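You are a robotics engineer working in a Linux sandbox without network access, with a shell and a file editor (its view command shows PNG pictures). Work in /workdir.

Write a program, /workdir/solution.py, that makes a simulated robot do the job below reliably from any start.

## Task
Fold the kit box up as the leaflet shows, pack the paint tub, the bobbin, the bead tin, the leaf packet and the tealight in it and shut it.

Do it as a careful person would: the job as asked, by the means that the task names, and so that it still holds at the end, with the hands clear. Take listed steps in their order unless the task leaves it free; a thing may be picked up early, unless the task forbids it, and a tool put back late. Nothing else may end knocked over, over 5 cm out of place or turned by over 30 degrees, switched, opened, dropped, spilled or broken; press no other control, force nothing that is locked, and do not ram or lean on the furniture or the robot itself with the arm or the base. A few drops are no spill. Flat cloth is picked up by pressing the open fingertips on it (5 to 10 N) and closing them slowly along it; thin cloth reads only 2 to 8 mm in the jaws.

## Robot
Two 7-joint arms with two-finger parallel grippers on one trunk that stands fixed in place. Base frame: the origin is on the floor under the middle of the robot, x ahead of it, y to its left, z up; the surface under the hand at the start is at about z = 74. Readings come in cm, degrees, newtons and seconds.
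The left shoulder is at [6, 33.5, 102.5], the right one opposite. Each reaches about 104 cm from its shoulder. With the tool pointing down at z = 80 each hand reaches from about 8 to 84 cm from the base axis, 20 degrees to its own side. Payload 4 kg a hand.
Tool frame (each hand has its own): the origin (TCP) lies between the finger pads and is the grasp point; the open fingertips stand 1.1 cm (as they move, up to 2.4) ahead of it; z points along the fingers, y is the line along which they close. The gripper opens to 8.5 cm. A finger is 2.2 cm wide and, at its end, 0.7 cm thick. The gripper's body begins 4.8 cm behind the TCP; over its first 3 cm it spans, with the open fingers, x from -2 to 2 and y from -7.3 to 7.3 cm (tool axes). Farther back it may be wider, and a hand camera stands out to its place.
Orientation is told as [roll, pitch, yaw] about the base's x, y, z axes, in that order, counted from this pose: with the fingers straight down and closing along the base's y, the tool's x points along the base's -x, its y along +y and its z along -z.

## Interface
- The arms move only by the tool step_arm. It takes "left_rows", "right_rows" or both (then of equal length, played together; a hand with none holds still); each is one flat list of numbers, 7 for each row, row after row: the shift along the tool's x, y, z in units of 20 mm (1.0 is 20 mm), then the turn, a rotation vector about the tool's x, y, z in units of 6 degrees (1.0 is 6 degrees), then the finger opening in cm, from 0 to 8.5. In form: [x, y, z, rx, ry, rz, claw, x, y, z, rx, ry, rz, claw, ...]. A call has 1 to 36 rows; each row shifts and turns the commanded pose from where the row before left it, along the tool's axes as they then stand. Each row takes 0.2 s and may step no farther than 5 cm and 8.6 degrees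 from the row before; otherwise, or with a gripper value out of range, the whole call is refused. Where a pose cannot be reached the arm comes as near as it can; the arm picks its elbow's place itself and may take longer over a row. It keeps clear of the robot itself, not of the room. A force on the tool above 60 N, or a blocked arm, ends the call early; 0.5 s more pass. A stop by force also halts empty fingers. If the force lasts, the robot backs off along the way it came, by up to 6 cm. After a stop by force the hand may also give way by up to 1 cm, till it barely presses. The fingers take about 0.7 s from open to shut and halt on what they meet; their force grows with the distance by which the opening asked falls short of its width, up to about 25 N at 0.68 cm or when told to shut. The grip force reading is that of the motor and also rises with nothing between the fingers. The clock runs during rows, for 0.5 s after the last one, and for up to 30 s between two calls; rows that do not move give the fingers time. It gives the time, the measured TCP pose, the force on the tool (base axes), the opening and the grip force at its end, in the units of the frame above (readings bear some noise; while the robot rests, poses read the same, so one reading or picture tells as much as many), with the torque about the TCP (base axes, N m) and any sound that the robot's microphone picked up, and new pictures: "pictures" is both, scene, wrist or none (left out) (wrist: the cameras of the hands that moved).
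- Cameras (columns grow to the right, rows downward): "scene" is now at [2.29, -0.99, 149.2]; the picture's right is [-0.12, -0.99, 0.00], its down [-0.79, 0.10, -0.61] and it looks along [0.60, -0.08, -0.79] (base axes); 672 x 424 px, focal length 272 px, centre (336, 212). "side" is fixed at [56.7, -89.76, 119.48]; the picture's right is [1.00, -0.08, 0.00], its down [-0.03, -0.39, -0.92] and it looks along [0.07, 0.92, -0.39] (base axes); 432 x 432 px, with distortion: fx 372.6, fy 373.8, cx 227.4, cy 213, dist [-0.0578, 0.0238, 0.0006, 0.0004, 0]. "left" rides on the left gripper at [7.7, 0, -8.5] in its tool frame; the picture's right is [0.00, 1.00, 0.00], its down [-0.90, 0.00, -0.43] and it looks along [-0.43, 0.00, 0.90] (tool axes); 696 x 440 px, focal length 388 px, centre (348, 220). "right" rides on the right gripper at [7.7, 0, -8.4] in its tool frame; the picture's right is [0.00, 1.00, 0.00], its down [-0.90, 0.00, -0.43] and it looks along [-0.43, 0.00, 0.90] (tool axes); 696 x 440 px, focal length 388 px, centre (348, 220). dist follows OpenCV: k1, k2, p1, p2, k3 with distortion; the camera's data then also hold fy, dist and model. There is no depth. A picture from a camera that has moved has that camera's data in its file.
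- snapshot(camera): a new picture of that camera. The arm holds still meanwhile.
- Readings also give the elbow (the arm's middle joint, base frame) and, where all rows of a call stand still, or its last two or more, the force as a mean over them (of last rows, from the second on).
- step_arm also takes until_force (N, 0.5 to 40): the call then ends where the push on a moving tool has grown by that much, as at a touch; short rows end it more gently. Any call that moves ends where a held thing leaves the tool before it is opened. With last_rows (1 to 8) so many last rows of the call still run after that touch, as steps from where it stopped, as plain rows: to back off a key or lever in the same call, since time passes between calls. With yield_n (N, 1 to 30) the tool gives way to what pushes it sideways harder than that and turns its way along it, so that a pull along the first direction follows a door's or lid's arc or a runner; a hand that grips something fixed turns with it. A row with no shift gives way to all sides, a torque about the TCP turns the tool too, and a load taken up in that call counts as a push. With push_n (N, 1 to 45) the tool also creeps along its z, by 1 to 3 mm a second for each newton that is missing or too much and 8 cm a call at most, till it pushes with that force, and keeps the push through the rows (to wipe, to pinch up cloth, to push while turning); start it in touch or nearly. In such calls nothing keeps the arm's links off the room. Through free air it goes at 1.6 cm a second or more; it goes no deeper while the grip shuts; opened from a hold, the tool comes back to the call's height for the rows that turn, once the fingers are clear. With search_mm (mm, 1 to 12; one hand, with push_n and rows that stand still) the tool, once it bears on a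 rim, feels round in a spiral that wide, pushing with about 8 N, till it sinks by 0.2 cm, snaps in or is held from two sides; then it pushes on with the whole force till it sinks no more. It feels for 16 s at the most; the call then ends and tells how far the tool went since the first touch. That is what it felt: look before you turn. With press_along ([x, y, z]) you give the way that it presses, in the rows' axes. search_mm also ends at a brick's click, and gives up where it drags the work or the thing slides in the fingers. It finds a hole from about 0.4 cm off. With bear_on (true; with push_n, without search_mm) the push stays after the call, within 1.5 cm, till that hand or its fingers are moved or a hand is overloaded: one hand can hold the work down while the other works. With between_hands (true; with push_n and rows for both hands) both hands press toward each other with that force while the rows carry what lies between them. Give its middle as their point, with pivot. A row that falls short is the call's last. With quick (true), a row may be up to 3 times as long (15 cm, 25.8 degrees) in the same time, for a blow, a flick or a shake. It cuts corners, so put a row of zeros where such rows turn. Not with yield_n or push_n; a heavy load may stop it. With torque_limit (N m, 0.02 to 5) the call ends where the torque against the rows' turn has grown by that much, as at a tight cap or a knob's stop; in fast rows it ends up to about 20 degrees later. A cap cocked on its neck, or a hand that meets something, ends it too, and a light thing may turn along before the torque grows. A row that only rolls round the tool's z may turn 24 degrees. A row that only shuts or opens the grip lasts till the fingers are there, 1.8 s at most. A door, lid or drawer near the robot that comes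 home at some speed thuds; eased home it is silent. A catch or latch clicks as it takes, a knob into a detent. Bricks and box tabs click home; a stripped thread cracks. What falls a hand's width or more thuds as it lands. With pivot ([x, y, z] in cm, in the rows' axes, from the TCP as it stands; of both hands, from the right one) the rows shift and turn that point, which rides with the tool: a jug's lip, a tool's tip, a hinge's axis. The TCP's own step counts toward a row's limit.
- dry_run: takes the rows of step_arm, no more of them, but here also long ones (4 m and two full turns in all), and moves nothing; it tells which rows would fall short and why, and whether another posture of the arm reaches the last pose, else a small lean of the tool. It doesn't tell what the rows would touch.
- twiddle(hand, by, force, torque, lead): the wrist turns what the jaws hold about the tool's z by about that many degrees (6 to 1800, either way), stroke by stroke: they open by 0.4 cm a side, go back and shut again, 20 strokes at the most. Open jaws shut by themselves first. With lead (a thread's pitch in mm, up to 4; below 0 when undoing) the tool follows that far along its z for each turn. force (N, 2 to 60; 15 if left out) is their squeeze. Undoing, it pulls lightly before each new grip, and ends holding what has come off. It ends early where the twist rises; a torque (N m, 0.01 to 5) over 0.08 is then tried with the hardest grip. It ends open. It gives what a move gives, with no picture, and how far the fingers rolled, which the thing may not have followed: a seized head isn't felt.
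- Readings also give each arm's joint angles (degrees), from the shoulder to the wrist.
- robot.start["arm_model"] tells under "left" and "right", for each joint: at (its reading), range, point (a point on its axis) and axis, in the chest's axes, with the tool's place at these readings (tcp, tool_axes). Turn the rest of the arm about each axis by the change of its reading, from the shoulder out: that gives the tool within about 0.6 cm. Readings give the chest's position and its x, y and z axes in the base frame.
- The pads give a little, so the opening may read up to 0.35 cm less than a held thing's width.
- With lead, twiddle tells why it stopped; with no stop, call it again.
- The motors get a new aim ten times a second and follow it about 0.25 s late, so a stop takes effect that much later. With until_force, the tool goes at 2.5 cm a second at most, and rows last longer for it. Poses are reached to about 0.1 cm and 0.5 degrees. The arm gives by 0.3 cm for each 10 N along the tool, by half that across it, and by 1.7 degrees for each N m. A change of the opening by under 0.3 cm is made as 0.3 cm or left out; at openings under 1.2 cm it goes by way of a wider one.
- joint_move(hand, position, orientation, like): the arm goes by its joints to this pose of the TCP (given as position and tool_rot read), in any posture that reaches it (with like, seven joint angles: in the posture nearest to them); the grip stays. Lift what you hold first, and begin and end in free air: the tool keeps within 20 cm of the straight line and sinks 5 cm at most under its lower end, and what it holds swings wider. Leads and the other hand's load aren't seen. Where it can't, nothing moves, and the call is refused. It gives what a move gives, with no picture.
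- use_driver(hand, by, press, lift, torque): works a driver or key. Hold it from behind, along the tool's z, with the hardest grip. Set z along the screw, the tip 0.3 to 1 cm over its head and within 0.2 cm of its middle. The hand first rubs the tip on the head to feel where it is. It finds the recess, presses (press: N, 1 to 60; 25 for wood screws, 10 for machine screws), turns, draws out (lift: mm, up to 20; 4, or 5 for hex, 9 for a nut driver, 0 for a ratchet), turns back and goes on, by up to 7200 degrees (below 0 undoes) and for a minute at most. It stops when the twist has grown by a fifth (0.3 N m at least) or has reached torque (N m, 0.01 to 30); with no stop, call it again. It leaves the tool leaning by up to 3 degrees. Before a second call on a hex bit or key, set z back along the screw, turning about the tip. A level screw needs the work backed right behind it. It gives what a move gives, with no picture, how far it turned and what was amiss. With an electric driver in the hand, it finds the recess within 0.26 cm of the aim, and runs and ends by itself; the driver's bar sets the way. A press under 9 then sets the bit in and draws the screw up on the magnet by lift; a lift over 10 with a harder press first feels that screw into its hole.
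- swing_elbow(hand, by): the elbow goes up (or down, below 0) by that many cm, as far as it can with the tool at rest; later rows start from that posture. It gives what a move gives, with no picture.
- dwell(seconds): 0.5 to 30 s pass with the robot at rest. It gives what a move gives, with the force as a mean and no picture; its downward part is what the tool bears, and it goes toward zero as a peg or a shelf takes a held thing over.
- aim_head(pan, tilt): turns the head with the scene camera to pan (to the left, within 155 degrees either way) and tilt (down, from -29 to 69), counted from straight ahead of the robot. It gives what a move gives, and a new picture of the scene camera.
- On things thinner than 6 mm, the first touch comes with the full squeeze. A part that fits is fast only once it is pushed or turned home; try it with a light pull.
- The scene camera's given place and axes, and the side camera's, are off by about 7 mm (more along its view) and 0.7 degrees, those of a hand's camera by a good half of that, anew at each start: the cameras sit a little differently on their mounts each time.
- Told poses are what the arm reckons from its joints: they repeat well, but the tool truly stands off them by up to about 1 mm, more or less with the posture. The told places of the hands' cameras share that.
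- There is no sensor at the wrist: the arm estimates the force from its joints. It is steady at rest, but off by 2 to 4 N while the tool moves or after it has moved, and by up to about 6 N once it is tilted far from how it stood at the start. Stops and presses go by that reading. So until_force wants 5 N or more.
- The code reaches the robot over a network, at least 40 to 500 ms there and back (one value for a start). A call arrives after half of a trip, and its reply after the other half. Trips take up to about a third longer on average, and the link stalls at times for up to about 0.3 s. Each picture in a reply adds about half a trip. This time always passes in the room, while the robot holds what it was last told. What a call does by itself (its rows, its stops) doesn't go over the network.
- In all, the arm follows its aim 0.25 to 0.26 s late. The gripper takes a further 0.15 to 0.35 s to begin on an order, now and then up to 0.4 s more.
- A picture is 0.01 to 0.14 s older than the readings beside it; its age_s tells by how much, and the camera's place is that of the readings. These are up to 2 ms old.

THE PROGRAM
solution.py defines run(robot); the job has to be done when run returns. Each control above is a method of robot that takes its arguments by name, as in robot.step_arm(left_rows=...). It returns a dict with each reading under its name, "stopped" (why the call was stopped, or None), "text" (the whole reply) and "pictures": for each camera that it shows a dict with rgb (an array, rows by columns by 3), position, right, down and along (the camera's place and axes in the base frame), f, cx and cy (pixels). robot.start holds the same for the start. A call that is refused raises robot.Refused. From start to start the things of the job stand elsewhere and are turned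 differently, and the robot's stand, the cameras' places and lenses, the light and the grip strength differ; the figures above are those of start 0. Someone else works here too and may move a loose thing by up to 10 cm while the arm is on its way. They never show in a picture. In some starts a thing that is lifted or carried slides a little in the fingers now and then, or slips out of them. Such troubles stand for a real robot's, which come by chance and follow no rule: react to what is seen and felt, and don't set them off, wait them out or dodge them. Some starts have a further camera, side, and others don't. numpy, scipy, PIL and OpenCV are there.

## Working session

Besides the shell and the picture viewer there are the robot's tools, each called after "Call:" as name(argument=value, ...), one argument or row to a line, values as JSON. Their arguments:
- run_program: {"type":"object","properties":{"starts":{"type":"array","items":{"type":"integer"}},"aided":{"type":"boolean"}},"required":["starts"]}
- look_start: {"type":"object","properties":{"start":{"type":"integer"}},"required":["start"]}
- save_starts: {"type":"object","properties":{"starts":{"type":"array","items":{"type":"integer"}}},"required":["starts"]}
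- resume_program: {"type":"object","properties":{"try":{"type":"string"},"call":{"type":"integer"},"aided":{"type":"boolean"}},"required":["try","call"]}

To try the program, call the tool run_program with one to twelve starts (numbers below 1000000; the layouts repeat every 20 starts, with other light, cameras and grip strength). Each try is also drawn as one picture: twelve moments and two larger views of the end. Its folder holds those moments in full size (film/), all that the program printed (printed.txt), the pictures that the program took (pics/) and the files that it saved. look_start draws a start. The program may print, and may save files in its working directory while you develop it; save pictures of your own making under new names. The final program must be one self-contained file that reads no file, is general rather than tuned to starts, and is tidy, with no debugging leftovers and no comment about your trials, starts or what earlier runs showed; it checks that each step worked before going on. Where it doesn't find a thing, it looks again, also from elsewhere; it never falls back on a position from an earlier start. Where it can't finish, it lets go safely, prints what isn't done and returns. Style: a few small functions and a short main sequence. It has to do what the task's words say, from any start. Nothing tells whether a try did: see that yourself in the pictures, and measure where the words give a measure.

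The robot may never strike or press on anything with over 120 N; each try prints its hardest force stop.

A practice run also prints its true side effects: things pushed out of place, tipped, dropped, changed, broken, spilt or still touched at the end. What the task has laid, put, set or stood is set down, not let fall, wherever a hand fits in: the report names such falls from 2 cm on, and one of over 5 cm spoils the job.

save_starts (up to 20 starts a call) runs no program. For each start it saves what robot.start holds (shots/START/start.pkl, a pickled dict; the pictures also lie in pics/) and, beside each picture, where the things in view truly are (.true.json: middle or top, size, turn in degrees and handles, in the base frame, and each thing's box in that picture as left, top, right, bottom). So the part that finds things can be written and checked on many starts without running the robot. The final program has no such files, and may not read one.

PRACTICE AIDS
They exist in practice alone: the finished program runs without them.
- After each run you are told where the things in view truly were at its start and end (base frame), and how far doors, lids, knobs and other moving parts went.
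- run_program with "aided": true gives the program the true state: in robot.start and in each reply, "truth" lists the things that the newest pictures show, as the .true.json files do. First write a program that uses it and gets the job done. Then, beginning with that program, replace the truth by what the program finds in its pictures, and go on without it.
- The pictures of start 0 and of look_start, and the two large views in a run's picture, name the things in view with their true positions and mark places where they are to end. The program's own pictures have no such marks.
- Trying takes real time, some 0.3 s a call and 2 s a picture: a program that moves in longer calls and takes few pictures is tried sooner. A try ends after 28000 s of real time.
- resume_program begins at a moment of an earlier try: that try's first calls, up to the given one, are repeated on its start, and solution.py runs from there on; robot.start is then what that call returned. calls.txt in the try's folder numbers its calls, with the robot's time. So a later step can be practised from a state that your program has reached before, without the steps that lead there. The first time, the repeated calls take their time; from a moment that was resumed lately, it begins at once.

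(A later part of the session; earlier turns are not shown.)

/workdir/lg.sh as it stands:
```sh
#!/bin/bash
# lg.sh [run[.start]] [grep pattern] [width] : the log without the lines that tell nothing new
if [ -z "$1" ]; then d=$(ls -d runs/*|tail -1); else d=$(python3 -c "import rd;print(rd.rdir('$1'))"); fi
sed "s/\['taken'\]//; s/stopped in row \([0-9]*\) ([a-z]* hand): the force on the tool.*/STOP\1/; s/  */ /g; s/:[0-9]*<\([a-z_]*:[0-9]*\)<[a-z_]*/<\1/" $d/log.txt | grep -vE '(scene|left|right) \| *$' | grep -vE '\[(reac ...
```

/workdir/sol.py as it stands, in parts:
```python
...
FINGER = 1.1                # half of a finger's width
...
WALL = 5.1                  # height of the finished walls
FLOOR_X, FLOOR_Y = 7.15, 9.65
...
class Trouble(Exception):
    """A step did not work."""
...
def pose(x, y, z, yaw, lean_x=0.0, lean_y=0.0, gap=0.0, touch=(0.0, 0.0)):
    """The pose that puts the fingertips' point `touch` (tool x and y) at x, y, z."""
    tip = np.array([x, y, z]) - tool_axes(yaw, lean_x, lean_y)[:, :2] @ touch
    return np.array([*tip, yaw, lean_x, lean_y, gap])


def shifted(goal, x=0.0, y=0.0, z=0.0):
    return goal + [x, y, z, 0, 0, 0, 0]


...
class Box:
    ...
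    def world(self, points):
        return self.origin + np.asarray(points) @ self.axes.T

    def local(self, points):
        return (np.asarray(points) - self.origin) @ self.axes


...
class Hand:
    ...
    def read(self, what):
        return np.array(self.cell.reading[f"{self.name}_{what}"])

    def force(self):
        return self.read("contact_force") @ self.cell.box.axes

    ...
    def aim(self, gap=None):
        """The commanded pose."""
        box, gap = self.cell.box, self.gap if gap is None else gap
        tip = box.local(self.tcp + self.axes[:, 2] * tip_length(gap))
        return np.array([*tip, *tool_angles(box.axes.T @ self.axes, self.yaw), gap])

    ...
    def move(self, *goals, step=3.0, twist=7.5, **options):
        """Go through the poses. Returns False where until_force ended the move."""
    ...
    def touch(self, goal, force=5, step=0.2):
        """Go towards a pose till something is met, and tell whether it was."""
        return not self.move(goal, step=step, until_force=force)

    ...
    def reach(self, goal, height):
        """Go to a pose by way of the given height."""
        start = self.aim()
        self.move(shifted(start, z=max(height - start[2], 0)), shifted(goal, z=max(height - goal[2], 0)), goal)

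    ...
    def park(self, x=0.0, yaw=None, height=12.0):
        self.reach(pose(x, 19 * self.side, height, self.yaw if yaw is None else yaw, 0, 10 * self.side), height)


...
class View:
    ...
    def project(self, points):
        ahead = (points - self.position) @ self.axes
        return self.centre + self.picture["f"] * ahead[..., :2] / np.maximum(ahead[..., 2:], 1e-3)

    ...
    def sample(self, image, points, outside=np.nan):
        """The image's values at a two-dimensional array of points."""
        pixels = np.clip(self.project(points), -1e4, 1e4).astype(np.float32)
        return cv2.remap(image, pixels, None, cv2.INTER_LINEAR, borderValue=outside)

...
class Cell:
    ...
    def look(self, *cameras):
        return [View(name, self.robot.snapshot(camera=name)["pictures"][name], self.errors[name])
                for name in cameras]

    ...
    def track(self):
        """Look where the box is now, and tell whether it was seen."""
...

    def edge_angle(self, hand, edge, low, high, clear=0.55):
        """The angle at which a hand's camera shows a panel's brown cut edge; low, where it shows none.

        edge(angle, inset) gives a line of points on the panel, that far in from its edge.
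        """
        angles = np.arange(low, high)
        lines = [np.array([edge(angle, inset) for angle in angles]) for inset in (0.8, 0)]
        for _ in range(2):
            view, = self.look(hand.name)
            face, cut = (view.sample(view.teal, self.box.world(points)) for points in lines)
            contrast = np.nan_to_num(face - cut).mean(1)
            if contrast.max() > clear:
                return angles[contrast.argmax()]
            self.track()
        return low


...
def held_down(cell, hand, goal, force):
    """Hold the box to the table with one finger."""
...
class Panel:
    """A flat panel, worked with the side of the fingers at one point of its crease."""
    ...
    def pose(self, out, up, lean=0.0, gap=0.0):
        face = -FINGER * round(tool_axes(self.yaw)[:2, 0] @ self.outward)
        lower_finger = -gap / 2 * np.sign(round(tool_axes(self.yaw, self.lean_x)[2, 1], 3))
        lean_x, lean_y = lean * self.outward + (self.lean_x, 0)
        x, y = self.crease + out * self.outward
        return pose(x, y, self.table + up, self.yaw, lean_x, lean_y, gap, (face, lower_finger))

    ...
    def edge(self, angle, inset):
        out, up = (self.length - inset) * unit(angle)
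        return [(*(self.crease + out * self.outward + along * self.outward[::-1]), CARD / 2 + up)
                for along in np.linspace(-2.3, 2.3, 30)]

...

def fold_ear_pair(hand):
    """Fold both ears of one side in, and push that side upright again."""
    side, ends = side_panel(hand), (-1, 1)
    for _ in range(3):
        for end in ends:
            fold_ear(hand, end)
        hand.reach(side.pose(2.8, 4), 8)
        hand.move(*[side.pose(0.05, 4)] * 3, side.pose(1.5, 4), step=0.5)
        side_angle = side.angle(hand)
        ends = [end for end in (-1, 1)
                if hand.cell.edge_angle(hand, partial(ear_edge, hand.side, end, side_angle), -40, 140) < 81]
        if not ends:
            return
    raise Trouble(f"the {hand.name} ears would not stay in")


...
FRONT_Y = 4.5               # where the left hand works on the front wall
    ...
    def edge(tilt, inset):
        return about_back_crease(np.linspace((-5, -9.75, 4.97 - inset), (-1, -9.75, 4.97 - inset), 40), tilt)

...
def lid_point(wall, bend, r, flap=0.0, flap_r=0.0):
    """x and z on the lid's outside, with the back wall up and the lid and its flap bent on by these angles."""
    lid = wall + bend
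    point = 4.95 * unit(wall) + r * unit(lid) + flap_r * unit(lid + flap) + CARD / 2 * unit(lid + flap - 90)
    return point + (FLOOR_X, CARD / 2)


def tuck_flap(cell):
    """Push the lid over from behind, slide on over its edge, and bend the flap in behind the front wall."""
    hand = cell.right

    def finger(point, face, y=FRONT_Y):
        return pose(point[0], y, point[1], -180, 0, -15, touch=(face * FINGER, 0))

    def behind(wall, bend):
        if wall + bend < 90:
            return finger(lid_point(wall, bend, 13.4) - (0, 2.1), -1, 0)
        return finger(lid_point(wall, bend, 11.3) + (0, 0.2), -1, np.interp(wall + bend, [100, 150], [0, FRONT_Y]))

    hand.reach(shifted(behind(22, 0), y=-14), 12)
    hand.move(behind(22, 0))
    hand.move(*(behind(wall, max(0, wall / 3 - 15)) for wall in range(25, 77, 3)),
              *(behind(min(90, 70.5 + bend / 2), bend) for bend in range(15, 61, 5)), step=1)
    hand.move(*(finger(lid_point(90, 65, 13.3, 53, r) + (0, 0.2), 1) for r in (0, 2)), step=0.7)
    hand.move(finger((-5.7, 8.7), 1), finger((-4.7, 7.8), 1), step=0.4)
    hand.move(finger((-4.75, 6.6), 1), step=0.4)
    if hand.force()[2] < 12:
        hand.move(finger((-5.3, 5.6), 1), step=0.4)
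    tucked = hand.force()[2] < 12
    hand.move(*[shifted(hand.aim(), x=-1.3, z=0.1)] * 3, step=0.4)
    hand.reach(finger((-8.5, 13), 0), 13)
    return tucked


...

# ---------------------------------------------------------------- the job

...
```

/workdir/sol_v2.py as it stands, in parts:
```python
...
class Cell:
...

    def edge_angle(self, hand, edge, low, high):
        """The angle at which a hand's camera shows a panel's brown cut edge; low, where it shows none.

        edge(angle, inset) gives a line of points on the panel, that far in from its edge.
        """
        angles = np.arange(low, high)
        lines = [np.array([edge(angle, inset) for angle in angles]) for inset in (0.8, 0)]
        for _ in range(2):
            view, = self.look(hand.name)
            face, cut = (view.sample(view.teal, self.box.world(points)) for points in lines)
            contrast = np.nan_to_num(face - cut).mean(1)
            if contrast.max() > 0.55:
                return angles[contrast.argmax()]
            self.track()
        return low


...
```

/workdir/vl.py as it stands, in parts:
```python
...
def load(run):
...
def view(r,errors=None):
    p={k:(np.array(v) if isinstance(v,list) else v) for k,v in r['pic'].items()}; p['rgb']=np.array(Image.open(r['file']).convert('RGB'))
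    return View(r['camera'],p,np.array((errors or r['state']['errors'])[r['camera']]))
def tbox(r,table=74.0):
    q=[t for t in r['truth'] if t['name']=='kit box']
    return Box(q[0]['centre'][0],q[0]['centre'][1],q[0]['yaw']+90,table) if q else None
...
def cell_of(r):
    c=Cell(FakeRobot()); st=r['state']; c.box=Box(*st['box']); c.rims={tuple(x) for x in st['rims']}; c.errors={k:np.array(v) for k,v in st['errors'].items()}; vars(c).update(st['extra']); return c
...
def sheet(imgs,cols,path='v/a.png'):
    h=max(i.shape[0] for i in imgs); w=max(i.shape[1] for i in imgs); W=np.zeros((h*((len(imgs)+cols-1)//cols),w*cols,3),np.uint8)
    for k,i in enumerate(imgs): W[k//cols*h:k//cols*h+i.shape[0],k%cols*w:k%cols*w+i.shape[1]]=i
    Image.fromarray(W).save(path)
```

View /workdir/v/a.png

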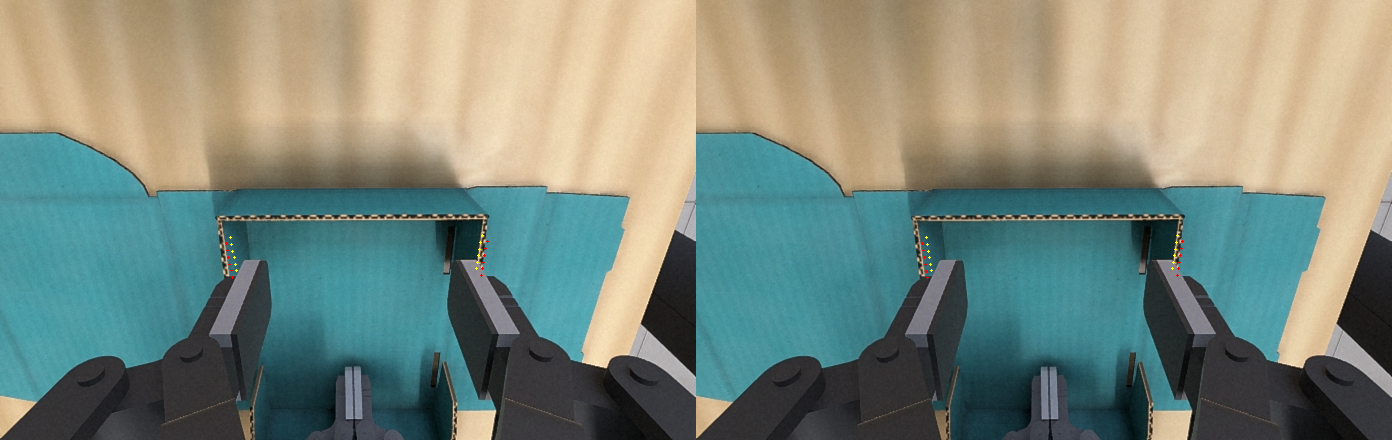

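```bash
cd /workdir && cat > x/v9.py <<'E'
import sys; sys.path.insert(0,'.')
from vl import *
def ea(view, box, edge, low, high, img=None):
    angles = np.arange(low, high)
    face, cut = (view.sample(im, box.world(np.array([edge(a, inset) for a in angles]))) for inset,im in ((0.8,view.teal), (0,view.teal if img is None else img)))
    s=np.nan_to_num(face - cut).mean(1)
    return int(angles[s.argmax()]), round(float(s.max()),2), round(float(s[abs(angles-angles[s.argmax()])>20].max()),2)
for run in ['76.%d'%s for s in (20,22,23,26,35,36,37,38)]+['72.%d'%s for s in (1,4,7,8,11,13,14,19)]:
  for r in load(run):
    ch=' '.join(r['chain'])
    if 'angle fold_ear_pair' in ch or ('angle:' in ch and 'fold_ear_pair' in ch):
        if 'track' in ch: continue
        v=view(r); box=cell_of(r).box; side=1 if r['camera']=='left' else -1
        T={t['name'][8:]:t['now'] for t in r['truth'] if 'now' in t}
        sa=ea(v,box,Panel('s',(0,FLOOR_Y*side),(0,side),4.85,0).edge,0,130)
        tb=tbox(r); off=box.local(tb.origin)[:2] if tb else None
        er=cv2.erode(v.teal,np.ones((3,3)))
        print(run,r['camera'],sa,off,*[(round(T.get(f"{r['camera']} {n} ear",-99)),ea(v,box,partial(ear_edge,side,e,sa[0]),-40,140),ea(v,box,partial(ear_edge,side,e,sa[0]),-40,140,er)) for e,n in ((-1,'front'),(1,'back'))])
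E
python3 x/v9.py
```

```text
76.20 left (85, 0.97, 0.0) [0.23 0.07] (89, (92, 0.94, 0.12), (92, 0.99, 0.15)) (90, (91, 0.8, 0.23), (90, 0.83, 0.28))
76.20 left (85, 0.96, 0.0) [0.23 0.07] (89, (92, 0.94, 0.11), (92, 0.98, 0.15)) (90, (91, 0.81, 0.23), (90, 0.85, 0.28))
76.20 left (85, 0.97, 0.0) [0.23 0.07] (89, (92, 0.94, 0.11), (92, 0.98, 0.14)) (90, (91, 0.81, 0.23), (90, 0.84, 0.28))
76.20 right (86, 0.98, 0.01) [0.22 0.07] (89, (100, 0.51, 0.07), (99, 0.57, 0.11)) (90, (86, 0.86, 0.17), (87, 0.94, 0.21))
76.20 right (86, 0.98, 0.01) [0.22 0.07] (89, (99, 0.5, 0.07), (99, 0.56, 0.11)) (90, (86, 0.86, 0.18), (87, 0.94, 0.22))
76.20 right (87, 0.97, 0.01) [0.14 0.17] (89, (98, 0.52, 0.06), (97, 0.58, 0.11)) (90, (87, 0.9, 0.18), (87, 0.95, 0.21))
76.20 right (87, 0.97, 0.01) [0.13 0.06] (89, (97, 0.52, 0.06), (97, 0.58, 0.1)) (90, (87, 0.9, 0.17), (88, 0.96, 0.21))
76.20 right (86, 0.98, 0.01) [0.13 0.06] (94, (104, 0.51, 0.06), (104, 0.57, 0.11)) (90, (87, 0.89, 0.16), (87, 0.95, 0.2))
76.20 right (86, 0.98, 0.01) [0.13 0.06] (94, (103, 0.52, 0.07), (103, 0.57, 0.11)) (90, (87, 0.89, 0.17), (87, 0.96, 0.21))
76.20 right (86, 0.96, 0.01) [0.09 0.09] (94, (102, 0.52, 0.06), (102, 0.57, 0.11)) (90, (88, 0.9, 0.16), (88, 0.96, 0.2))
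76.20 right (86, 0.97, 0.01) [0.08 0.09] (94, (102, 0.52, 0.06), (102, 0.57, 0.1)) (90, (88, 0.9, 0.16), (88, 0.97, 0.2))
76.20 right (87, 0.96, 0.02) [0.08 0.09] (96, (106, 0.52, 0.06), (106, 0.58, 0.1)) (90, (86, 0.88, 0.17), (87, 0.96, 0.21))
76.20 right (87, 0.97, 0.02) [0.08 0.09] (96, (105, 0.52, 0.05), (104, 0.58, 0.1)) (90, (86, 0.88, 0.17), (87, 0.95, 0.21))
76.20 right (87, 0.95, 0.02) [0.04 0.08] (96, (103, 0.52, 0.06), (103, 0.57, 0.1)) (90, (87, 0.9, 0.17), (87, 0.95, 0.21))
76.20 right (87, 0.95, 0.02) [0.04 0.09] (96, (104, 0.53, 0.06), (104, 0.58, 0.1)) (90, (87, 0.9, 0.17), (87, 0.96, 0.21))
76.22 left (83, 0.99, 0.0) [0.09 0.05] (87, (92, 0.75, 0.13), (91, 0.8, 0.17)) (89, (88, 0.98, 0.13), (88, 1.0, 0.16))
76.22 left (83, 0.99, 0.0) [0.09 0.05] (87, (91, 0.76, 0.12), (91, 0.8, 0.16)) (89, (88, 0.98, 0.13), (88, 1.0, 0.16))
76.22 left (83, 0.98, 0.0) [0.09 0.05] (87, (92, 0.76, 0.12), (91, 0.8, 0.16)) (89, (89, 0.98, 0.13), (88, 1.0, 0.16))
76.22 right (83, 0.95, 0.01) [ 0.2  -0.04] (91, (93, 0.74, 0.12), (93, 0.8, 0.17)) (89, (89, 0.95, 0.16), (90, 0.99, 0.2))
76.22 right (83, 0.95, 0.01) [ 0.2  -0.04] (91, (93, 0.74, 0.1), (93, 0.8, 0.16)) (89, (89, 0.96, 0.16), (90, 0.99, 0.21))
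76.22 right (83, 0.96, 0.01) [ 0.2  -0.04] (91, (93, 0.75, 0.1), (93, 0.8, 0.16)) (89, (89, 0.96, 0.17), (90, 1.0, 0.21))
76.23 left (87, 0.98, 0.0) [ 0.25 -0.11] (88, (88, 0.79, 0.21), (88, 0.82, 0.26)) (91, (92, 0.98, 0.17), (93, 1.0, 0.21))
76.23 left (87, 0.98, 0.0) [ 0.25 -0.11] (88, (88, 0.78, 0.22), (88, 0.81, 0.26)) (91, (92, 0.98, 0.17), (92, 1.0, 0.2))
76.23 left (87, 0.98, 0.0) [ 0.25 -0.11] (88, (88, 0.78, 0.21), (88, 0.8, 0.25)) (91, (92, 0.98, 0.17), (92, 1.0, 0.2))
76.23 right (84, 0.97, 0.01) [ 0.17 -0.04] (88, (97, 0.64, 0.07), (98, 0.78, 0.11)) (89, (84, 0.9, 0.17), (84, 0.96, 0.2))
76.23 right (84, 0.97, 0.01) [ 0.17 -0.04] (88, (97, 0.63, 0.07), (98, 0.77, 0.11)) (89, (84, 0.9, 0.17), (84, 0.97, 0.2))
76.23 right (84, 0.97, 0.01) [ 0.17 -0.04] (88, (98, 0.64, 0.07), (98, 0.78, 0.11)) (89, (84, 0.9, 0.17), (84, 0.97, 0.2))
76.26 left (84, 0.99, 0.01) [ 0.18 -0.02] (90, (97, 0.84, 0.09), (97, 0.9, 0.12)) (90, (88, 0.98, 0.15), (88, 1.0, 0.18))
76.26 left (84, 0.98, 0.0) [ 0.18 -0.02] (90, (97, 0.85, 0.09), (97, 0.91, 0.13)) (90, (88, 0.98, 0.14), (88, 1.0, 0.17))
76.26 left (84, 0.98, 0.0) [ 0.18 -0.02] (90, (97, 0.85, 0.08), (97, 0.9, 0.13)) (90, (88, 0.98, 0.14), (88, 1.0, 0.17))
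76.26 right (85, 0.98, 0.01) [0.21 0.04] (91, (95, 0.76, 0.05), (95, 0.81, 0.1)) (90, (88, 0.97, 0.16), (88, 1.0, 0.2))
76.26 right (85, 0.98, 0.0) [ 0.21 -0.06] (91, (95, 0.76, 0.06), (94, 0.82, 0.12)) (90, (88, 0.97, 0.16), (88, 1.0, 0.2))
76.26 right (85, 0.98, 0.01) [ 0.21 -0.06] (91, (95, 0.77, 0.05), (95, 0.82, 0.09)) (90, (88, 0.97, 0.16), (88, 1.0, 0.2))
76.35 left (84, 0.99, 0.0) [0.11 0.02] (89, (92, 0.97, 0.1), (93, 0.99, 0.14)) (87, (87, 0.9, 0.13), (87, 0.92, 0.17))
76.35 left (84, 0.99, 0.0) [0.11 0.02] (89, (92, 0.97, 0.09), (93, 0.99, 0.13)) (87, (87, 0.9, 0.13), (87, 0.92, 0.18))
76.35 left (84, 0.99, 0.0) [0.11 0.02] (89, (92, 0.97, 0.09), (93, 0.99, 0.13)) (87, (87, 0.9, 0.13), (86, 0.91, 0.2))
76.35 right (84, 0.98, 0.01) [0.14 0.05] (89, (93, 0.91, 0.04), (94, 0.97, 0.09)) (91, (90, 0.99, 0.08), (90, 1.0, 0.11))
76.35 right (84, 0.97, 0.01) [0.14 0.05] (89, (95, 0.86, 0.04), (95, 0.94, 0.09)) (91, (89, 0.98, 0.08), (89, 1.0, 0.11))
76.35 right (84, 0.97, 0.01) [0.14 0.05] (89, (95, 0.87, 0.04), (95, 0.94, 0.09)) (91, (89, 0.98, 0.07), (89, 1.0, 0.1))
76.36 left (84, 0.99, 0.0) [ 0.08 -0.05] (88, (90, 0.97, 0.1), (91, 1.0, 0.12)) (89, (89, 1.0, 0.11), (90, 1.0, 0.13))
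76.36 left (84, 0.99, 0.0) [ 0.08 -0.05] (88, (90, 0.97, 0.1), (91, 1.0, 0.13)) (89, (89, 1.0, 0.11), (89, 1.0, 0.14))
76.36 left (84, 1.0, 0.0) [ 0.08 -0.05] (88, (91, 0.97, 0.08), (91, 1.0, 0.12)) (89, (89, 1.0, 0.12), (90, 1.0, 0.13))
76.36 right (83, 1.0, 0.0) [ 0.09 -0.12] (88, (94, 0.94, 0.07), (95, 0.97, 0.11)) (87, (88, 0.99, 0.08), (88, 1.0, 0.1))
76.36 right (83, 1.0, 0.0) [ 0.09 -0.12] (88, (94, 0.96, 0.07), (95, 0.98, 0.11)) (87, (88, 1.0, 0.08), (88, 1.0, 0.1))
76.36 right (83, 1.0, 0.0) [ 0.09 -0.12] (88, (94, 0.95, 0.07), (94, 0.98, 0.11)) (87, (88, 1.0, 0.08), (88, 1.0, 0.1))
76.37 left (84, 0.99, 0.0) [ 0.03 -0.07] (88, (91, 0.87, 0.17), (91, 0.91, 0.21)) (89, (88, 0.99, 0.17), (88, 1.0, 0.22))
76.37 left (84, 0.99, 0.0) [ 0.03 -0.07] (88, (91, 0.86, 0.17), (91, 0.9, 0.21)) (89, (88, 1.0, 0.18), (88, 1.0, 0.22))
76.37 left (84, 0.97, 0.0) [ 0.03 -0.07] (88, (91, 0.87, 0.18), (91, 0.91, 0.21)) (89, (88, 0.99, 0.18), (88, 1.0, 0.23))
76.37 right (85, 0.99, 0.01) [ 0.07 -0.07] (88, (92, 0.94, 0.08), (92, 0.99, 0.11)) (89, (88, 0.99, 0.16), (88, 1.0, 0.2))
76.37 right (85, 0.99, 0.01) [ 0.07 -0.07] (88, (92, 0.95, 0.09), (92, 0.98, 0.12)) (89, (88, 0.99, 0.16), (88, 1.0, 0.2))
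76.37 right (85, 0.99, 0.01) [ 0.07 -0.07] (88, (92, 0.95, 0.09), (92, 0.98, 0.12)) (89, (88, 0.99, 0.17), (88, 1.0, 0.2))
76.38 left (86, 0.99, 0.0) [ 0.17 -0.02] (89, (97, 0.7, 0.06), (98, 0.79, 0.1)) (91, (87, 0.76, 0.23), (86, 0.79, 0.28))
76.38 left (86, 0.99, 0.0) [ 0.17 -0.02] (89, (97, 0.71, 0.06), (97, 0.8, 0.11)) (91, (87, 0.76, 0.23), (86, 0.79, 0.28))
76.38 left (86, 0.99, 0.0) [ 0.17 -0.02] (89, (97, 0.7, 0.06), (97, 0.79, 0.11)) (91, (87, 0.76, 0.23), (86, 0.79, 0.28))
76.38 right (87, 0.98, 0.01) [ 0.22 -0.03] (91, (93, 0.75, 0.04), (93, 0.78, 0.09)) (90, (90, 0.84, 0.17), (89, 0.88, 0.21))
76.38 right (87, 0.97, 0.01) [ 0.22 -0.03] (91, (93, 0.74, 0.05), (93, 0.78, 0.08)) (90, (90, 0.84, 0.18), (89, 0.88, 0.21))
76.38 right (87, 0.98, 0.01) [ 0.32 -0.03] (91, (93, 0.74, 0.04), (93, 0.78, 0.09)) (90, (90, 0.84, 0.17), (89, 0.89, 0.21))
72.1 left (82, 0.97, 0.0) [0.19 0.06] (88, (94, 0.89, 0.09), (94, 0.95, 0.13)) (89, (89, 0.99, 0.13), (89, 1.0, 0.16))
72.1 left (82, 0.97, 0.0) [0.19 0.06] (88, (94, 0.89, 0.09), (95, 0.95, 0.13)) (89, (89, 0.99, 0.13), (89, 1.0, 0.16))
72.1 left (82, 0.98, 0.0) [0.19 0.06] (88, (94, 0.89, 0.09), (95, 0.94, 0.13)) (89, (89, 0.98, 0.13), (89, 1.0, 0.15))
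72.1 right (83, 0.99, 0.01) [ 0.15 -0.07] (89, (96, 0.86, 0.09), (96, 0.92, 0.12)) (88, (86, 0.91, 0.17), (86, 0.94, 0.2))
72.1 right (83, 0.98, 0.01) [ 0.15 -0.07] (89, (96, 0.86, 0.08), (96, 0.92, 0.11)) (88, (86, 0.91, 0.17), (86, 0.94, 0.21))
72.1 right (83, 0.98, 0.01) [ 0.15 -0.07] (89, (96, 0.85, 0.08), (96, 0.91, 0.12)) (88, (86, 0.9, 0.17), (86, 0.94, 0.21))
72.4 left (85, 0.99, 0.0) [-0.05 -0.09] (89, (95, 0.89, 0.08), (95, 0.96, 0.18)) (89, (87, 0.82, 0.21), (87, 0.84, 0.26))
72.4 left (85, 0.99, 0.0) [-0.05 -0.09] (89, (95, 0.89, 0.09), (95, 0.96, 0.18)) (89, (87, 0.82, 0.21), (87, 0.85, 0.26))
72.4 left (85, 1.0, 0.0) [-0.05 -0.09] (89, (95, 0.88, 0.09), (95, 0.95, 0.16)) (89, (87, 0.83, 0.21), (87, 0.85, 0.26))
72.4 right (86, 0.95, 0.02) [ 0.09 -0.06] (90, (92, 0.68, 0.11), (92, 0.72, 0.15)) (89, (91, 0.92, 0.15), (91, 0.98, 0.19))
72.4 right (86, 0.94, 0.02) [ 0.09 -0.06] (90, (92, 0.67, 0.1), (92, 0.72, 0.14)) (89, (91, 0.93, 0.15), (91, 0.99, 0.18))
72.4 right (86, 0.94, 0.03) [ 0.09 -0.06] (90, (93, 0.67, 0.08), (93, 0.71, 0.12)) (89, (91, 0.93, 0.15), (91, 0.99, 0.18))
72.7 left (85, 0.97, 0.0) [ 0.2  -0.08] (88, (93, 0.84, 0.09), (93, 0.91, 0.13)) (88, (85, 0.84, 0.17), (85, 0.88, 0.21))
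72.7 left (85, 0.97, 0.0) [ 0.2  -0.08] (88, (93, 0.83, 0.09), (93, 0.91, 0.13)) (88, (85, 0.83, 0.17), (85, 0.88, 0.21))
72.7 left (85, 0.97, 0.0) [ 0.2  -0.08] (88, (93, 0.84, 0.09), (93, 0.91, 0.13)) (88, (85, 0.84, 0.17), (85, 0.88, 0.21))
72.7 right (85, 1.0, 0.0) [ 0.14 -0.08] (89, (94, 0.92, 0.05), (94, 0.94, 0.1)) (88, (87, 0.99, 0.12), (87, 1.0, 0.14))
72.7 right (85, 1.0, 0.0) [ 0.14 -0.08] (89, (94, 0.92, 0.06), (94, 0.94, 0.09)) (88, (87, 0.99, 0.12), (87, 1.0, 0.15))
72.7 right (85, 1.0, 0.0) [ 0.14 -0.08] (89, (94, 0.92, 0.05), (94, 0.94, 0.09)) (88, (87, 0.99, 0.12), (87, 1.0, 0.14))
72.8 left (83, 0.88, 0.0) [0.08 0.1 ] (87, (92, 0.89, 0.13), (93, 0.93, 0.15)) (89, (89, 0.98, 0.17), (89, 1.0, 0.22))
72.8 left (83, 0.91, 0.0) [0.08 0.1 ] (87, (92, 0.88, 0.13), (93, 0.94, 0.15)) (89, (89, 0.98, 0.17), (89, 1.0, 0.21))
72.8 left (83, 0.9, 0.0) [0.08 0.1 ] (87, (92, 0.89, 0.13), (93, 0.94, 0.15)) (89, (89, 0.98, 0.18), (89, 1.0, 0.22))
72.8 right (84, 0.98, 0.01) [ 0.15 -0.05] (88, (92, 0.85, 0.11), (92, 0.9, 0.14)) (88, (87, 0.99, 0.15), (88, 1.0, 0.18))
72.8 right (84, 0.99, 0.01) [ 0.15 -0.05] (88, (91, 0.92, 0.14), (92, 0.94, 0.14)) (88, (88, 0.99, 0.15), (88, 1.0, 0.18))
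72.8 right (84, 0.99, 0.01) [ 0.15 -0.05] (88, (91, 0.92, 0.14), (92, 0.93, 0.15)) (88, (88, 0.99, 0.15), (88, 1.0, 0.18))
72.11 left (86, 1.0, 0.0) [0.23 0.07] (88, (91, 0.92, 0.14), (91, 0.95, 0.17)) (88, (88, 0.96, 0.17), (87, 0.98, 0.21))
72.11 left (86, 1.0, 0.0) [0.23 0.07] (88, (91, 0.9, 0.14), (92, 0.94, 0.14)) (88, (88, 0.96, 0.17), (87, 0.98, 0.21))
72.11 left (86, 1.0, 0.0) [0.23 0.07] (88, (92, 0.9, 0.11), (92, 0.94, 0.15)) (88, (88, 0.96, 0.17), (87, 0.98, 0.21))
72.11 right (85, 0.99, 0.01) [0.18 0.05] (91, (95, 0.88, 0.05), (95, 0.94, 0.1)) (89, (88, 0.88, 0.17), (87, 0.92, 0.21))
72.11 right (85, 0.99, 0.01) [0.18 0.05] (91, (95, 0.88, 0.05), (95, 0.94, 0.1)) (89, (88, 0.88, 0.17), (87, 0.91, 0.21))
72.11 right (85, 0.99, 0.01) [0.18 0.05] (91, (95, 0.88, 0.05), (95, 0.93, 0.1)) (89, (88, 0.88, 0.17), (87, 0.91, 0.21))
72.13 left (82, 0.95, 0.0) [ 0.12 -0.01] (87, (94, 0.76, 0.1), (94, 0.82, 0.14)) (88, (86, 0.99, 0.19), (87, 1.0, 0.24))
72.13 left (82, 0.95, 0.0) [ 0.12 -0.01] (87, (94, 0.76, 0.1), (94, 0.81, 0.14)) (88, (87, 0.99, 0.19), (87, 1.0, 0.24))
72.13 left (82, 0.95, 0.0) [ 0.12 -0.01] (87, (94, 0.77, 0.1), (94, 0.82, 0.14)) (88, (87, 0.99, 0.19), (87, 1.0, 0.24))
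72.13 right (81, 0.93, 0.01) [ 0.1 -0.2] (89, (93, 0.83, 0.12), (93, 0.86, 0.16)) (89, (88, 0.87, 0.16), (88, 0.89, 0.2))
72.13 right (81, 0.91, 0.0) [ 0.1 -0.2] (89, (93, 0.84, 0.12), (93, 0.87, 0.16)) (89, (89, 0.87, 0.16), (88, 0.89, 0.2))
72.13 right (81, 0.89, 0.01) [ 0.1 -0.2] (89, (92, 0.84, 0.15), (93, 0.86, 0.16)) (89, (89, 0.87, 0.16), (89, 0.88, 0.2))
72.14 left (84, 1.0, 0.0) [0.16 0.03] (88, (92, 0.95, 0.14), (92, 0.99, 0.19)) (89, (89, 1.0, 0.19), (89, 1.0, 0.22))
72.14 left (84, 1.0, 0.0) [0.16 0.03] (88, (92, 0.94, 0.14), (92, 0.96, 0.18)) (89, (88, 1.0, 0.19), (89, 1.0, 0.23))
72.14 left (84, 1.0, 0.0) [0.16 0.03] (88, (92, 0.95, 0.14), (92, 0.97, 0.17)) (89, (89, 1.0, 0.18), (89, 1.0, 0.22))
72.14 right (84, 1.0, 0.0) [0.15 0.01] (90, (96, 0.76, 0.07), (96, 0.78, 0.11)) (89, (88, 0.99, 0.18), (89, 1.0, 0.22))
72.14 right (84, 1.0, 0.0) [0.15 0.01] (90, (96, 0.75, 0.06), (96, 0.78, 0.11)) (89, (88, 0.99, 0.18), (89, 1.0, 0.22))
72.14 right (84, 1.0, 0.0) [0.15 0.01] (90, (96, 0.76, 0.07), (96, 0.78, 0.11)) (89, (88, 0.99, 0.19), (89, 1.0, 0.22))
72.19 left (83, 0.95, 0.0) [ 0.11 -0.07] (90, (94, 0.93, 0.1), (94, 0.95, 0.14)) (89, (89, 0.87, 0.18), (89, 0.88, 0.22))
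72.19 left (83, 0.94, 0.0) [ 0.11 -0.07] (90, (94, 0.92, 0.11), (94, 0.95, 0.14)) (89, (89, 0.87, 0.17), (88, 0.89, 0.22))
72.19 left (83, 0.94, 0.0) [ 0.11 -0.07] (90, (94, 0.93, 0.11), (94, 0.96, 0.14)) (89, (89, 0.87, 0.18), (89, 0.88, 0.22))
72.19 right (86, 1.0, 0.01) [0.18 0.  ] (89, (93, 0.79, 0.08), (93, 0.82, 0.12)) (89, (87, 0.99, 0.17), (87, 1.0, 0.2))
72.19 right (86, 0.99, 0.01) [0.18 0.  ] (89, (93, 0.79, 0.09), (93, 0.81, 0.14)) (89, (87, 0.99, 0.17), (87, 1.0, 0.21))
72.19 right (86, 0.99, 0.01) [0.18 0.  ] (89, (93, 0.78, 0.1), (93, 0.81, 0.14)) (89, (87, 0.99, 0.18), (87, 1.0, 0.21))
```

```bash
cd /workdir && cat > x/v10.py <<'E'
import sys; sys.path.insert(0,'.')
from vl import *
ims=[]
for run in sys.argv[1:]:
  for r in load(run):
    ch=' '.join(r['chain'])
    if 'lid_angle' in ch and 'track' not in ch:
        v=view(r); box=cell_of(r).box; im=v.rgb.copy()
        P=np.array([[(x,-9.2,z) for x in np.linspace(-6,12,19)] for z in np.linspace(6.3,14,9)])
        t=v.sample(v.teal,box.world(P)); print(run,np.nanmean(t>0.9),np.isnan(t).mean())
        for p in v.project(box.world(P)).reshape(-1,2): cv2.circle(im,tuple(int(a) for a in p),1,(255,0,0),-1)
        ims.append(im)
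sheet(ims,2)
E
python3 x/v10.py 76.22 76.23 76.35 76.38
```

```text
76.22 0.12280701754385964 0.0
76.23 0.0 0.0
76.35 0.0 0.0
76.38 0.0 0.0
```

View /workdir/v/a.png

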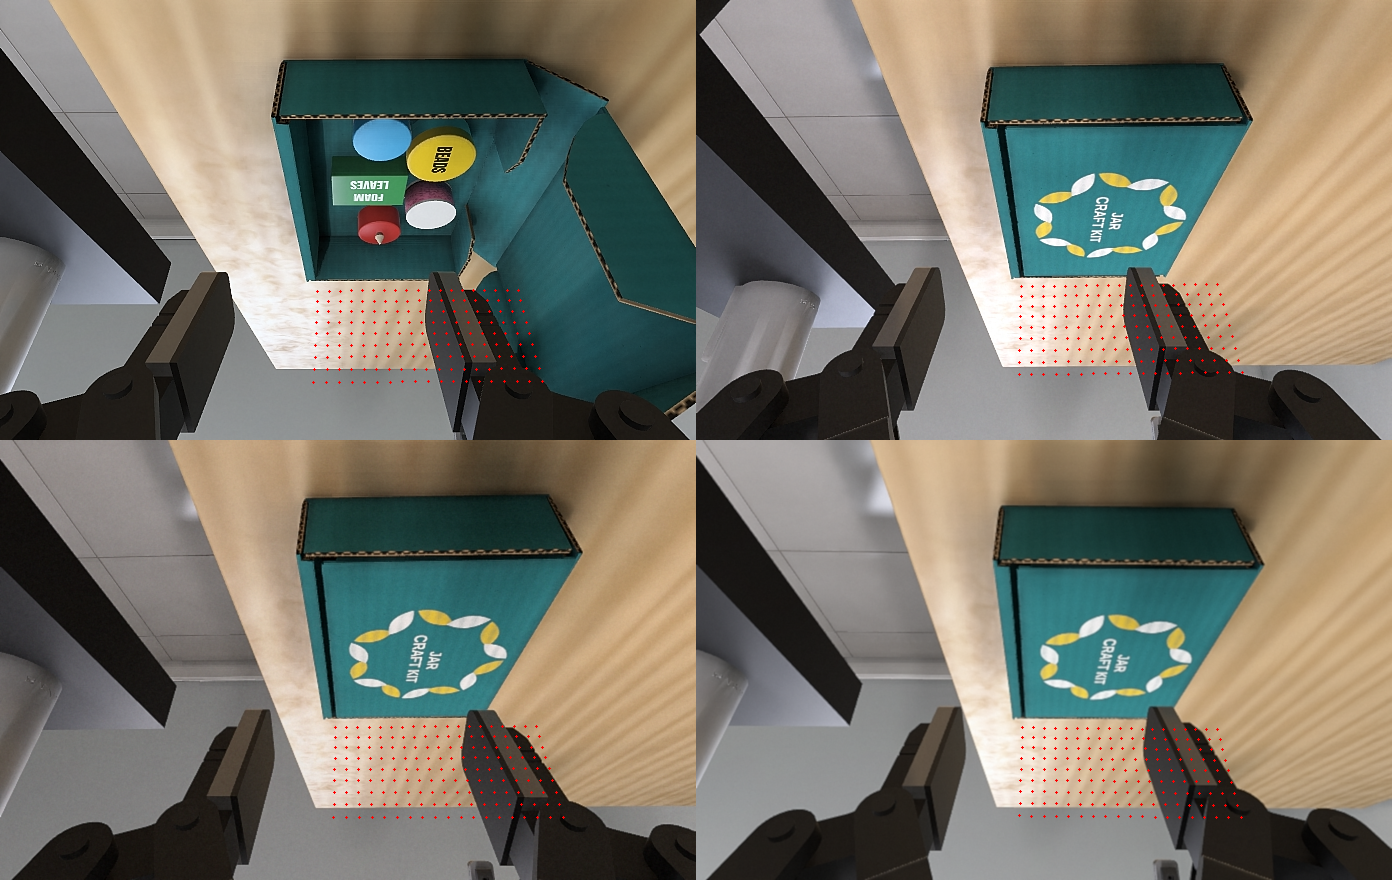

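```bash
cd /workdir && cp sol.py sol_v3.py && python3 - <<'E'
s=open('sol.py').read()
s=s.replace("def edge_angle(self, hand, edge, low, high, clear=0.55):","def edge_angle(self, hand, edge, low, high):").replace("if contrast.max() > clear:","if contrast.max() > 0.35:")
a=s.index('def tuck_flap(cell):'); b=s.index('# ---------------------------------------------------------------- the job')
s=s[:a]+'''def push_lid_over(hand):
    """Push the lid over from behind, till the finger lies on top of it."""
    def behind(wall, bend):
        r, sink = (13.4, 2.1) if wall + bend < 90 else (11.3, -0.2)
        x, z = lid_point(wall, bend, r)
        return pose(x, np.interp(wall + bend, [100, 150], [0, FRONT_Y]), z - sink, -180, 0, -15, touch=(-FINGER, 0))

    hand.reach(shifted(behind(22, 0), y=-14), 12)
    hand.move(behind(22, 0))
    hand.move(*(behind(wall, max(0, wall / 3 - 15)) for wall in range(25, 77, 3)),
              *(behind(min(90, 70.5 + bend / 2), bend) for bend in range(15, 61, 5)), step=1)
    hand.move(pose(*hand.aim()[:3], -270, 0, -5))


def tuck_flap(hand):
    """One finger slides on over the lid's edge and bends the flap in, while the other presses the lid down."""
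    def front_finger(x, z, lean=-10):
        return pose(x, FRONT_Y, z, -270, lean, -5, gap=5, touch=(0, 2.5))

    hand.move(*(front_finger(*lid_point(90, 65, 13.3, 53, r) + (0, 0.2)) for r in (0, 0, 0, 2)), step=0.7)
    hand.move(front_finger(-5.7, 8.7), front_finger(-4.8, 7.8), step=0.4)
    for goal in ((-4.85, 7.2), (-4.9, 6.6), (-5.2, 6.1), (-5.5, 5.7), (-6.6, 5.7), (-6.6, 5.7, 0)):
        hand.move(front_finger(*goal), step=0.4, twist=3)
        if hand.force()[2] > 14:
            break
    hand.reach(front_finger(-7, 13, 0), 13)


def lid_gapes(cell):
    """Look across the box from the left, whether any card stands in the air above it."""
    cell.left.reach(pose(-4, 12, 16, 270, 0, 30, gap=6), 12)
    cell.track()
    view, = cell.look("left")
    air = np.array([[(x, -FLOOR_Y, z) for x in np.arange(-7, 22, 0.5)] for z in np.arange(WALL + 0.8, 14, 0.5)])
    return (view.sample(view.teal, cell.box.world(air)) > 0.9).sum() > 6


def shut_box(cell):
    hand = cell.right
    for _ in range(3):
        cell.left.park(-8, 0)
        with held_down(cell, cell.left, pose(-7.5, 8.3, WALL, 0, 0, 40), 22):
            push_lid_over(hand)
            tuck_flap(hand)
        hand.reach(pose(-3.5, 0, 8, -180), 13)
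        hand.touch(pose(-3.5, 0, WALL, -180), force=10, step=0.3)
        hand.park(8, -180, 16)
        if not lid_gapes(cell):
            return
    raise Trouble("the lid would not stay shut")


'''+s[b:]
open('sol.py','w').write(s)
E
./mkd.py from=76.22:shut_box pics=tuck_flap; ls runs | tail -3
```

```text
resume 076_start22 call 374
076_start36
076_start37
076_start38
```

Call:
resume_program(
  try="076_start22",
  call=374,
  aided=true,
)

```text
start 22: the program ran to its end; ended at 838 s after 35 calls; force stops 0; side effects: none; picture: runs/077_start22/film.png
truly, at the start (base frame, cm): kit box middle [47.5, -18.0, 74.1], turned -90.0 degrees; paint tub middle [56.0, 16.0, 76.4], turned -90.0 degrees; kit box inside top [47.7, -18.0, 74.3], turned -90.0 degrees; bobbin middle [56.0, 6.0, 76.1], turned -90.0 degrees; bead tin middle [48.5, 11.0, 76.0], turned -90.0 degrees; leaf packet middle [41.0, 16.0, 75.9], turned -90.0 degrees; tealight middle [41.0, 5.5, 76.4], turned -90.0 degrees; kit box back wall middle [57.2, -18.0, 74.1], turned to -0.0 degrees (shut 90.0, open 0.0); kit box left side middle [47.5, -5.9, 74.1], turned to 0.0 degrees (shut 90.0, open 0.0); kit box left back ear middle [57.1, -5.9, 74.1], turned to 0.0 degrees (shut 90.0, open 0.0); kit box right side middle [47.5, -30.1, 74.1], turned to 0.0 degrees (shut 90.0, open 0.0); kit box front wall middle [37.9, -18.0, 74.1], turned to -0.0 degrees (shut 90.0, open 0.0); kit box right back ear middle [57.1, -30.1, 74.1], turned to 0.0 degrees (shut 90.0, open 0.0); kit box lid middle [66.3, -18.0, 74.1], turned to 0.0 degrees (shut 90.0, open 0.0); kit box wall top middle [35.1, -18.0, 74.1], turned to -0.0 degrees (shut 90.0, open 0.0); goods work board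 middle [48.5, 11.0, 74.4], turned -90.0 degrees
truly, at the end (base frame, cm): kit box middle [45.5, -18.7, 74.1], turned -90.0 degrees; paint tub middle [44.2, -12.4, 75.8], turned -90.0 degrees; kit box inside top [45.7, -18.7, 74.3], turned -90.0 degrees; bobbin middle [48.9, -21.3, 75.5], turned -90.0 degrees; bead tin middle [48.5, -15.0, 75.4], turned -90.0 degrees; leaf packet middle [43.7, -18.6, 75.3], turned 180.0 degrees; tealight middle [44.9, -24.8, 75.8], turned -90.0 degrees; kit box left lid wing middle [45.9, -9.4, 77.1], turned to 88.0 degrees (shut 90.0, open 0.0); kit box left side middle [45.5, -9.0, 76.6], turned to 89.3 degrees (shut 90.0, open 0.0); kit box left front ear middle [38.7, -12.0, 76.6], turned to 89.6 degrees (shut 90.0, open 0.0); kit box wall top middle [38.7, -18.7, 79.1], turned to 86.4 degrees (shut 90.0, open 0.0); kit box lid middle [46.2, -18.7, 79.0], turned to 93.2 degrees (shut 90.0, open 0.0); kit box left back ear middle [52.3, -11.8, 76.6], turned to 89.5 degrees (shut 90.0, open 0.0); kit box right lid wing middle [46.0, -28.0, 77.1], turned to 88.5 degrees (shut 90.0, open 0.0); kit box lid flap middle [39.5, -18.7, 76.9], turned to 86.0 degrees (shut 90.0, open 0.0); kit box inner wall middle [39.0, -18.7, 76.7], turned to 93.2 degrees (shut 90.0, open 0.0)
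truly, parts that move: kit box back wall turns from 90 (shut) to 0 (open) degrees: -0 at the start, -0 to 90.6 on the way, 35.7 at the end; kit box left side turns from 90 (shut) to 0 (open) degrees: 0 at the start, 0 to 146.8 on the way, 89.3 at the end; kit box left back ear turns from 90 (shut) to 0 (open) degrees: 0 at the start, -28.1 to 162.7 on the way, 89.5 at the end; kit box right side turns from 90 (shut) to 0 (open) degrees: 0 at the start, 0 to 149.8 on the way, 89.3 at the end; kit box front wall turns from 90 (shut) to 0 (open) degrees: -0 at the start, -0 to 91.1 on the way, 89.4 at the end; kit box right back ear turns from 90 (shut) to 0 (open) degrees: 0 at the start, -39.9 to 162.1 on the way, 89.5 at the end; kit box lid turns from 90 (shut) to 0 (open) degrees: 0 at the start, -0.6 to 93.2 on the way, 93.2 at the end; kit box wall top turns from 90 (shut) to 0 (open) degrees: -0 at the start, -0 to 98.1 on the way, 86.4 at the end
```

```bash
cd /workdir && ./lg.sh 77.22 . 200; ls runs/077_start22/pics | head -50
```

```text
==== shut_box (after call 374) 
#375 768s [reach<park:212] L(-7.89,19.12,11.94) F(-0,-1,0) | LS=89 RS=89 LFE=90 LBE=88 RBE=88 WT=83 IW=96 RW=89 box(-0.02,-0.01) y-0.0 
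#379 772s [reach<held_down:417] L(-7.54,8.20,6.12) F(-1,-1,1) | RFE=90 FW=90 box(-0.01,-0.01) y-0.1 
#380 774s [press<held_down:418] L(-7.47,8.21,5.31) e(0.2,-0.2,-0.6) F(-3,-0,22) | LFE=91 RFE=91 FW=90 
#384 779s [reach<push_lid_over:935] R(25.35,-13.78,4.77) F(2,1,0) o(-3,-0,22) | WT=84 IW=95 FL=56 box(0.00,0.01) y0.1 
#385 781s [push_lid_over:936<shut_box:970] R(25.27,-0.17,4.77) F(-0,1,0) o(-3,-1,22) | LW=88 
#386 789s [push_lid_over:937<shut_box:970] R(4.65,1.04,15.86) e(6.1,-3.5,4.8) F(3,-2,1) o(-3,-0,22) | LID=19 
#387 792s [push_lid_over:937<shut_box:970] R(-1.54,4.45,11.10) F(3,-1,1) o(-3,-1,22) | LBE=90 LID=59 
#388 796s [push_lid_over:939<shut_box:970] R(-1.51,4.44,11.11) F(2,2,0) o(-3,-0,22) | LID=57 
#389 798s [tuck_flap:947<shut_box:971] R(-4.29,4.54,10.57) F(4,-1,1) g5.04 o(-3,-1,22) | LID=62 
#390 800s [tuck_flap:948<shut_box:971] R(-2.48,4.52,8.33) F(-4,2,4) g5.11 f2.2 o(-3,-1,22) | LID=72 FL=104 
#391 802s [tuck_flap:950<shut_box:971] R(-2.57,4.51,7.67) F(-3,2,4) g5.11 f2.5 o(-3,-1,22) | LID=74 FL=106 box(0.10,0.01) y0.1 
#392 804s [tuck_flap:950<shut_box:971] R(-2.60,4.52,7.21) F(-3,-2,4) g5.17 f2.8 o(-3,-1,22) | LID=76 FL=108 
#393 805s [tuck_flap:950<shut_box:971] R(-2.77,4.53,6.75) F(-1,-1,6) g5.2 f3.7 o(-3,-1,22) | LID=79 FL=107 
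#394 807s [tuck_flap:950<shut_box:971] R(-2.91,4.52,6.35) F(-1,1,6) g5.2 f5.1 o(-3,-1,22) | LID=82 FL=106 
#395 808s [tuck_flap:950<shut_box:971] R(-4.09,4.44,6.20) F(3,0,4) g5.08 f1.1 o(-3,-1,22) | WT=86 IW=94 FL=95 stopped in row 3 (right hand): the held thing left the tool; 
#396 809s [tuck_flap:950<shut_box:971] R(-4.09,4.45,6.20) F(3,1,2) g5.08 f1.4 o(-3,-1,22) | LID=84 FL=92 
#397 811s [tuck_flap:950<shut_box:971] R(-4.15,4.51,5.75) F(-0,1,3) g5.04 o(-4,-1,22) | WT=87 LID=90 FL=89 
#399 814s [release<held_down:426] L(-7.64,8.42,10.23) e(-0.1,0.2,-1.0) F(-1,-1,1) | LFE=90 RFE=90 FW=90 box(0.00,0.01) y0.1 
#402 823s [touch:189<shut_box:973] R(-3.52,-0.04,5.04) F(1,2,4) | LID=93 FL=86 
#403 827s [reach<park:212] R(7.97,-19.06,15.83) F(1,2,1) | RBE=90 
#409 0s [lid_gapes:960<shut_box:975] left | box(0.01,0.01) y0.0 
==== done (after call 409) LS=89 RS=89 LFE=90 LBE=90 RBE=90 WT=87 IW=94 RW=89 RFE=90 FW=90 FL=86 LW=88 LID=93
runs/077_start22 409 837.8 s snapshot 14:30:35
423_scene.json
423_scene.png
425_scene.json
425_scene.png
426_left.json
426_left.png
427_right.json
427_right.png
430_scene.json
430_scene.png
431_left.json
431_left.png
432_right.json
432_right.png
438_right.json
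438_right.png
438_scene.json
438_scene.png
439_right.json
439_right.png
439_scene.json
439_scene.png
440_right.json
440_right.png
440_scene.json
440_scene.png
441_right.json
441_right.png
441_scene.json
441_scene.png
442_right.json
442_right.png
442_scene.json
442_scene.png
443_right.json
443_right.png
443_scene.json
443_scene.png
444_right.json
444_right.png
444_scene.json
444_scene.png
445_right.json
445_right.png
445_scene.json
445_scene.png
446_right.json
446_right.png
446_scene.json
446_scene.png
```

```bash
cd /workdir && python3 - <<'E'
from vl import *
fs=[f'runs/077_start22/pics/{n}_right.png' for n in (438,439,440,441,443,446)]
sheet([np.array(Image.open(f).convert('RGB').resize((522,330))) for f in fs],3)
E
```

```text
(no output)
```

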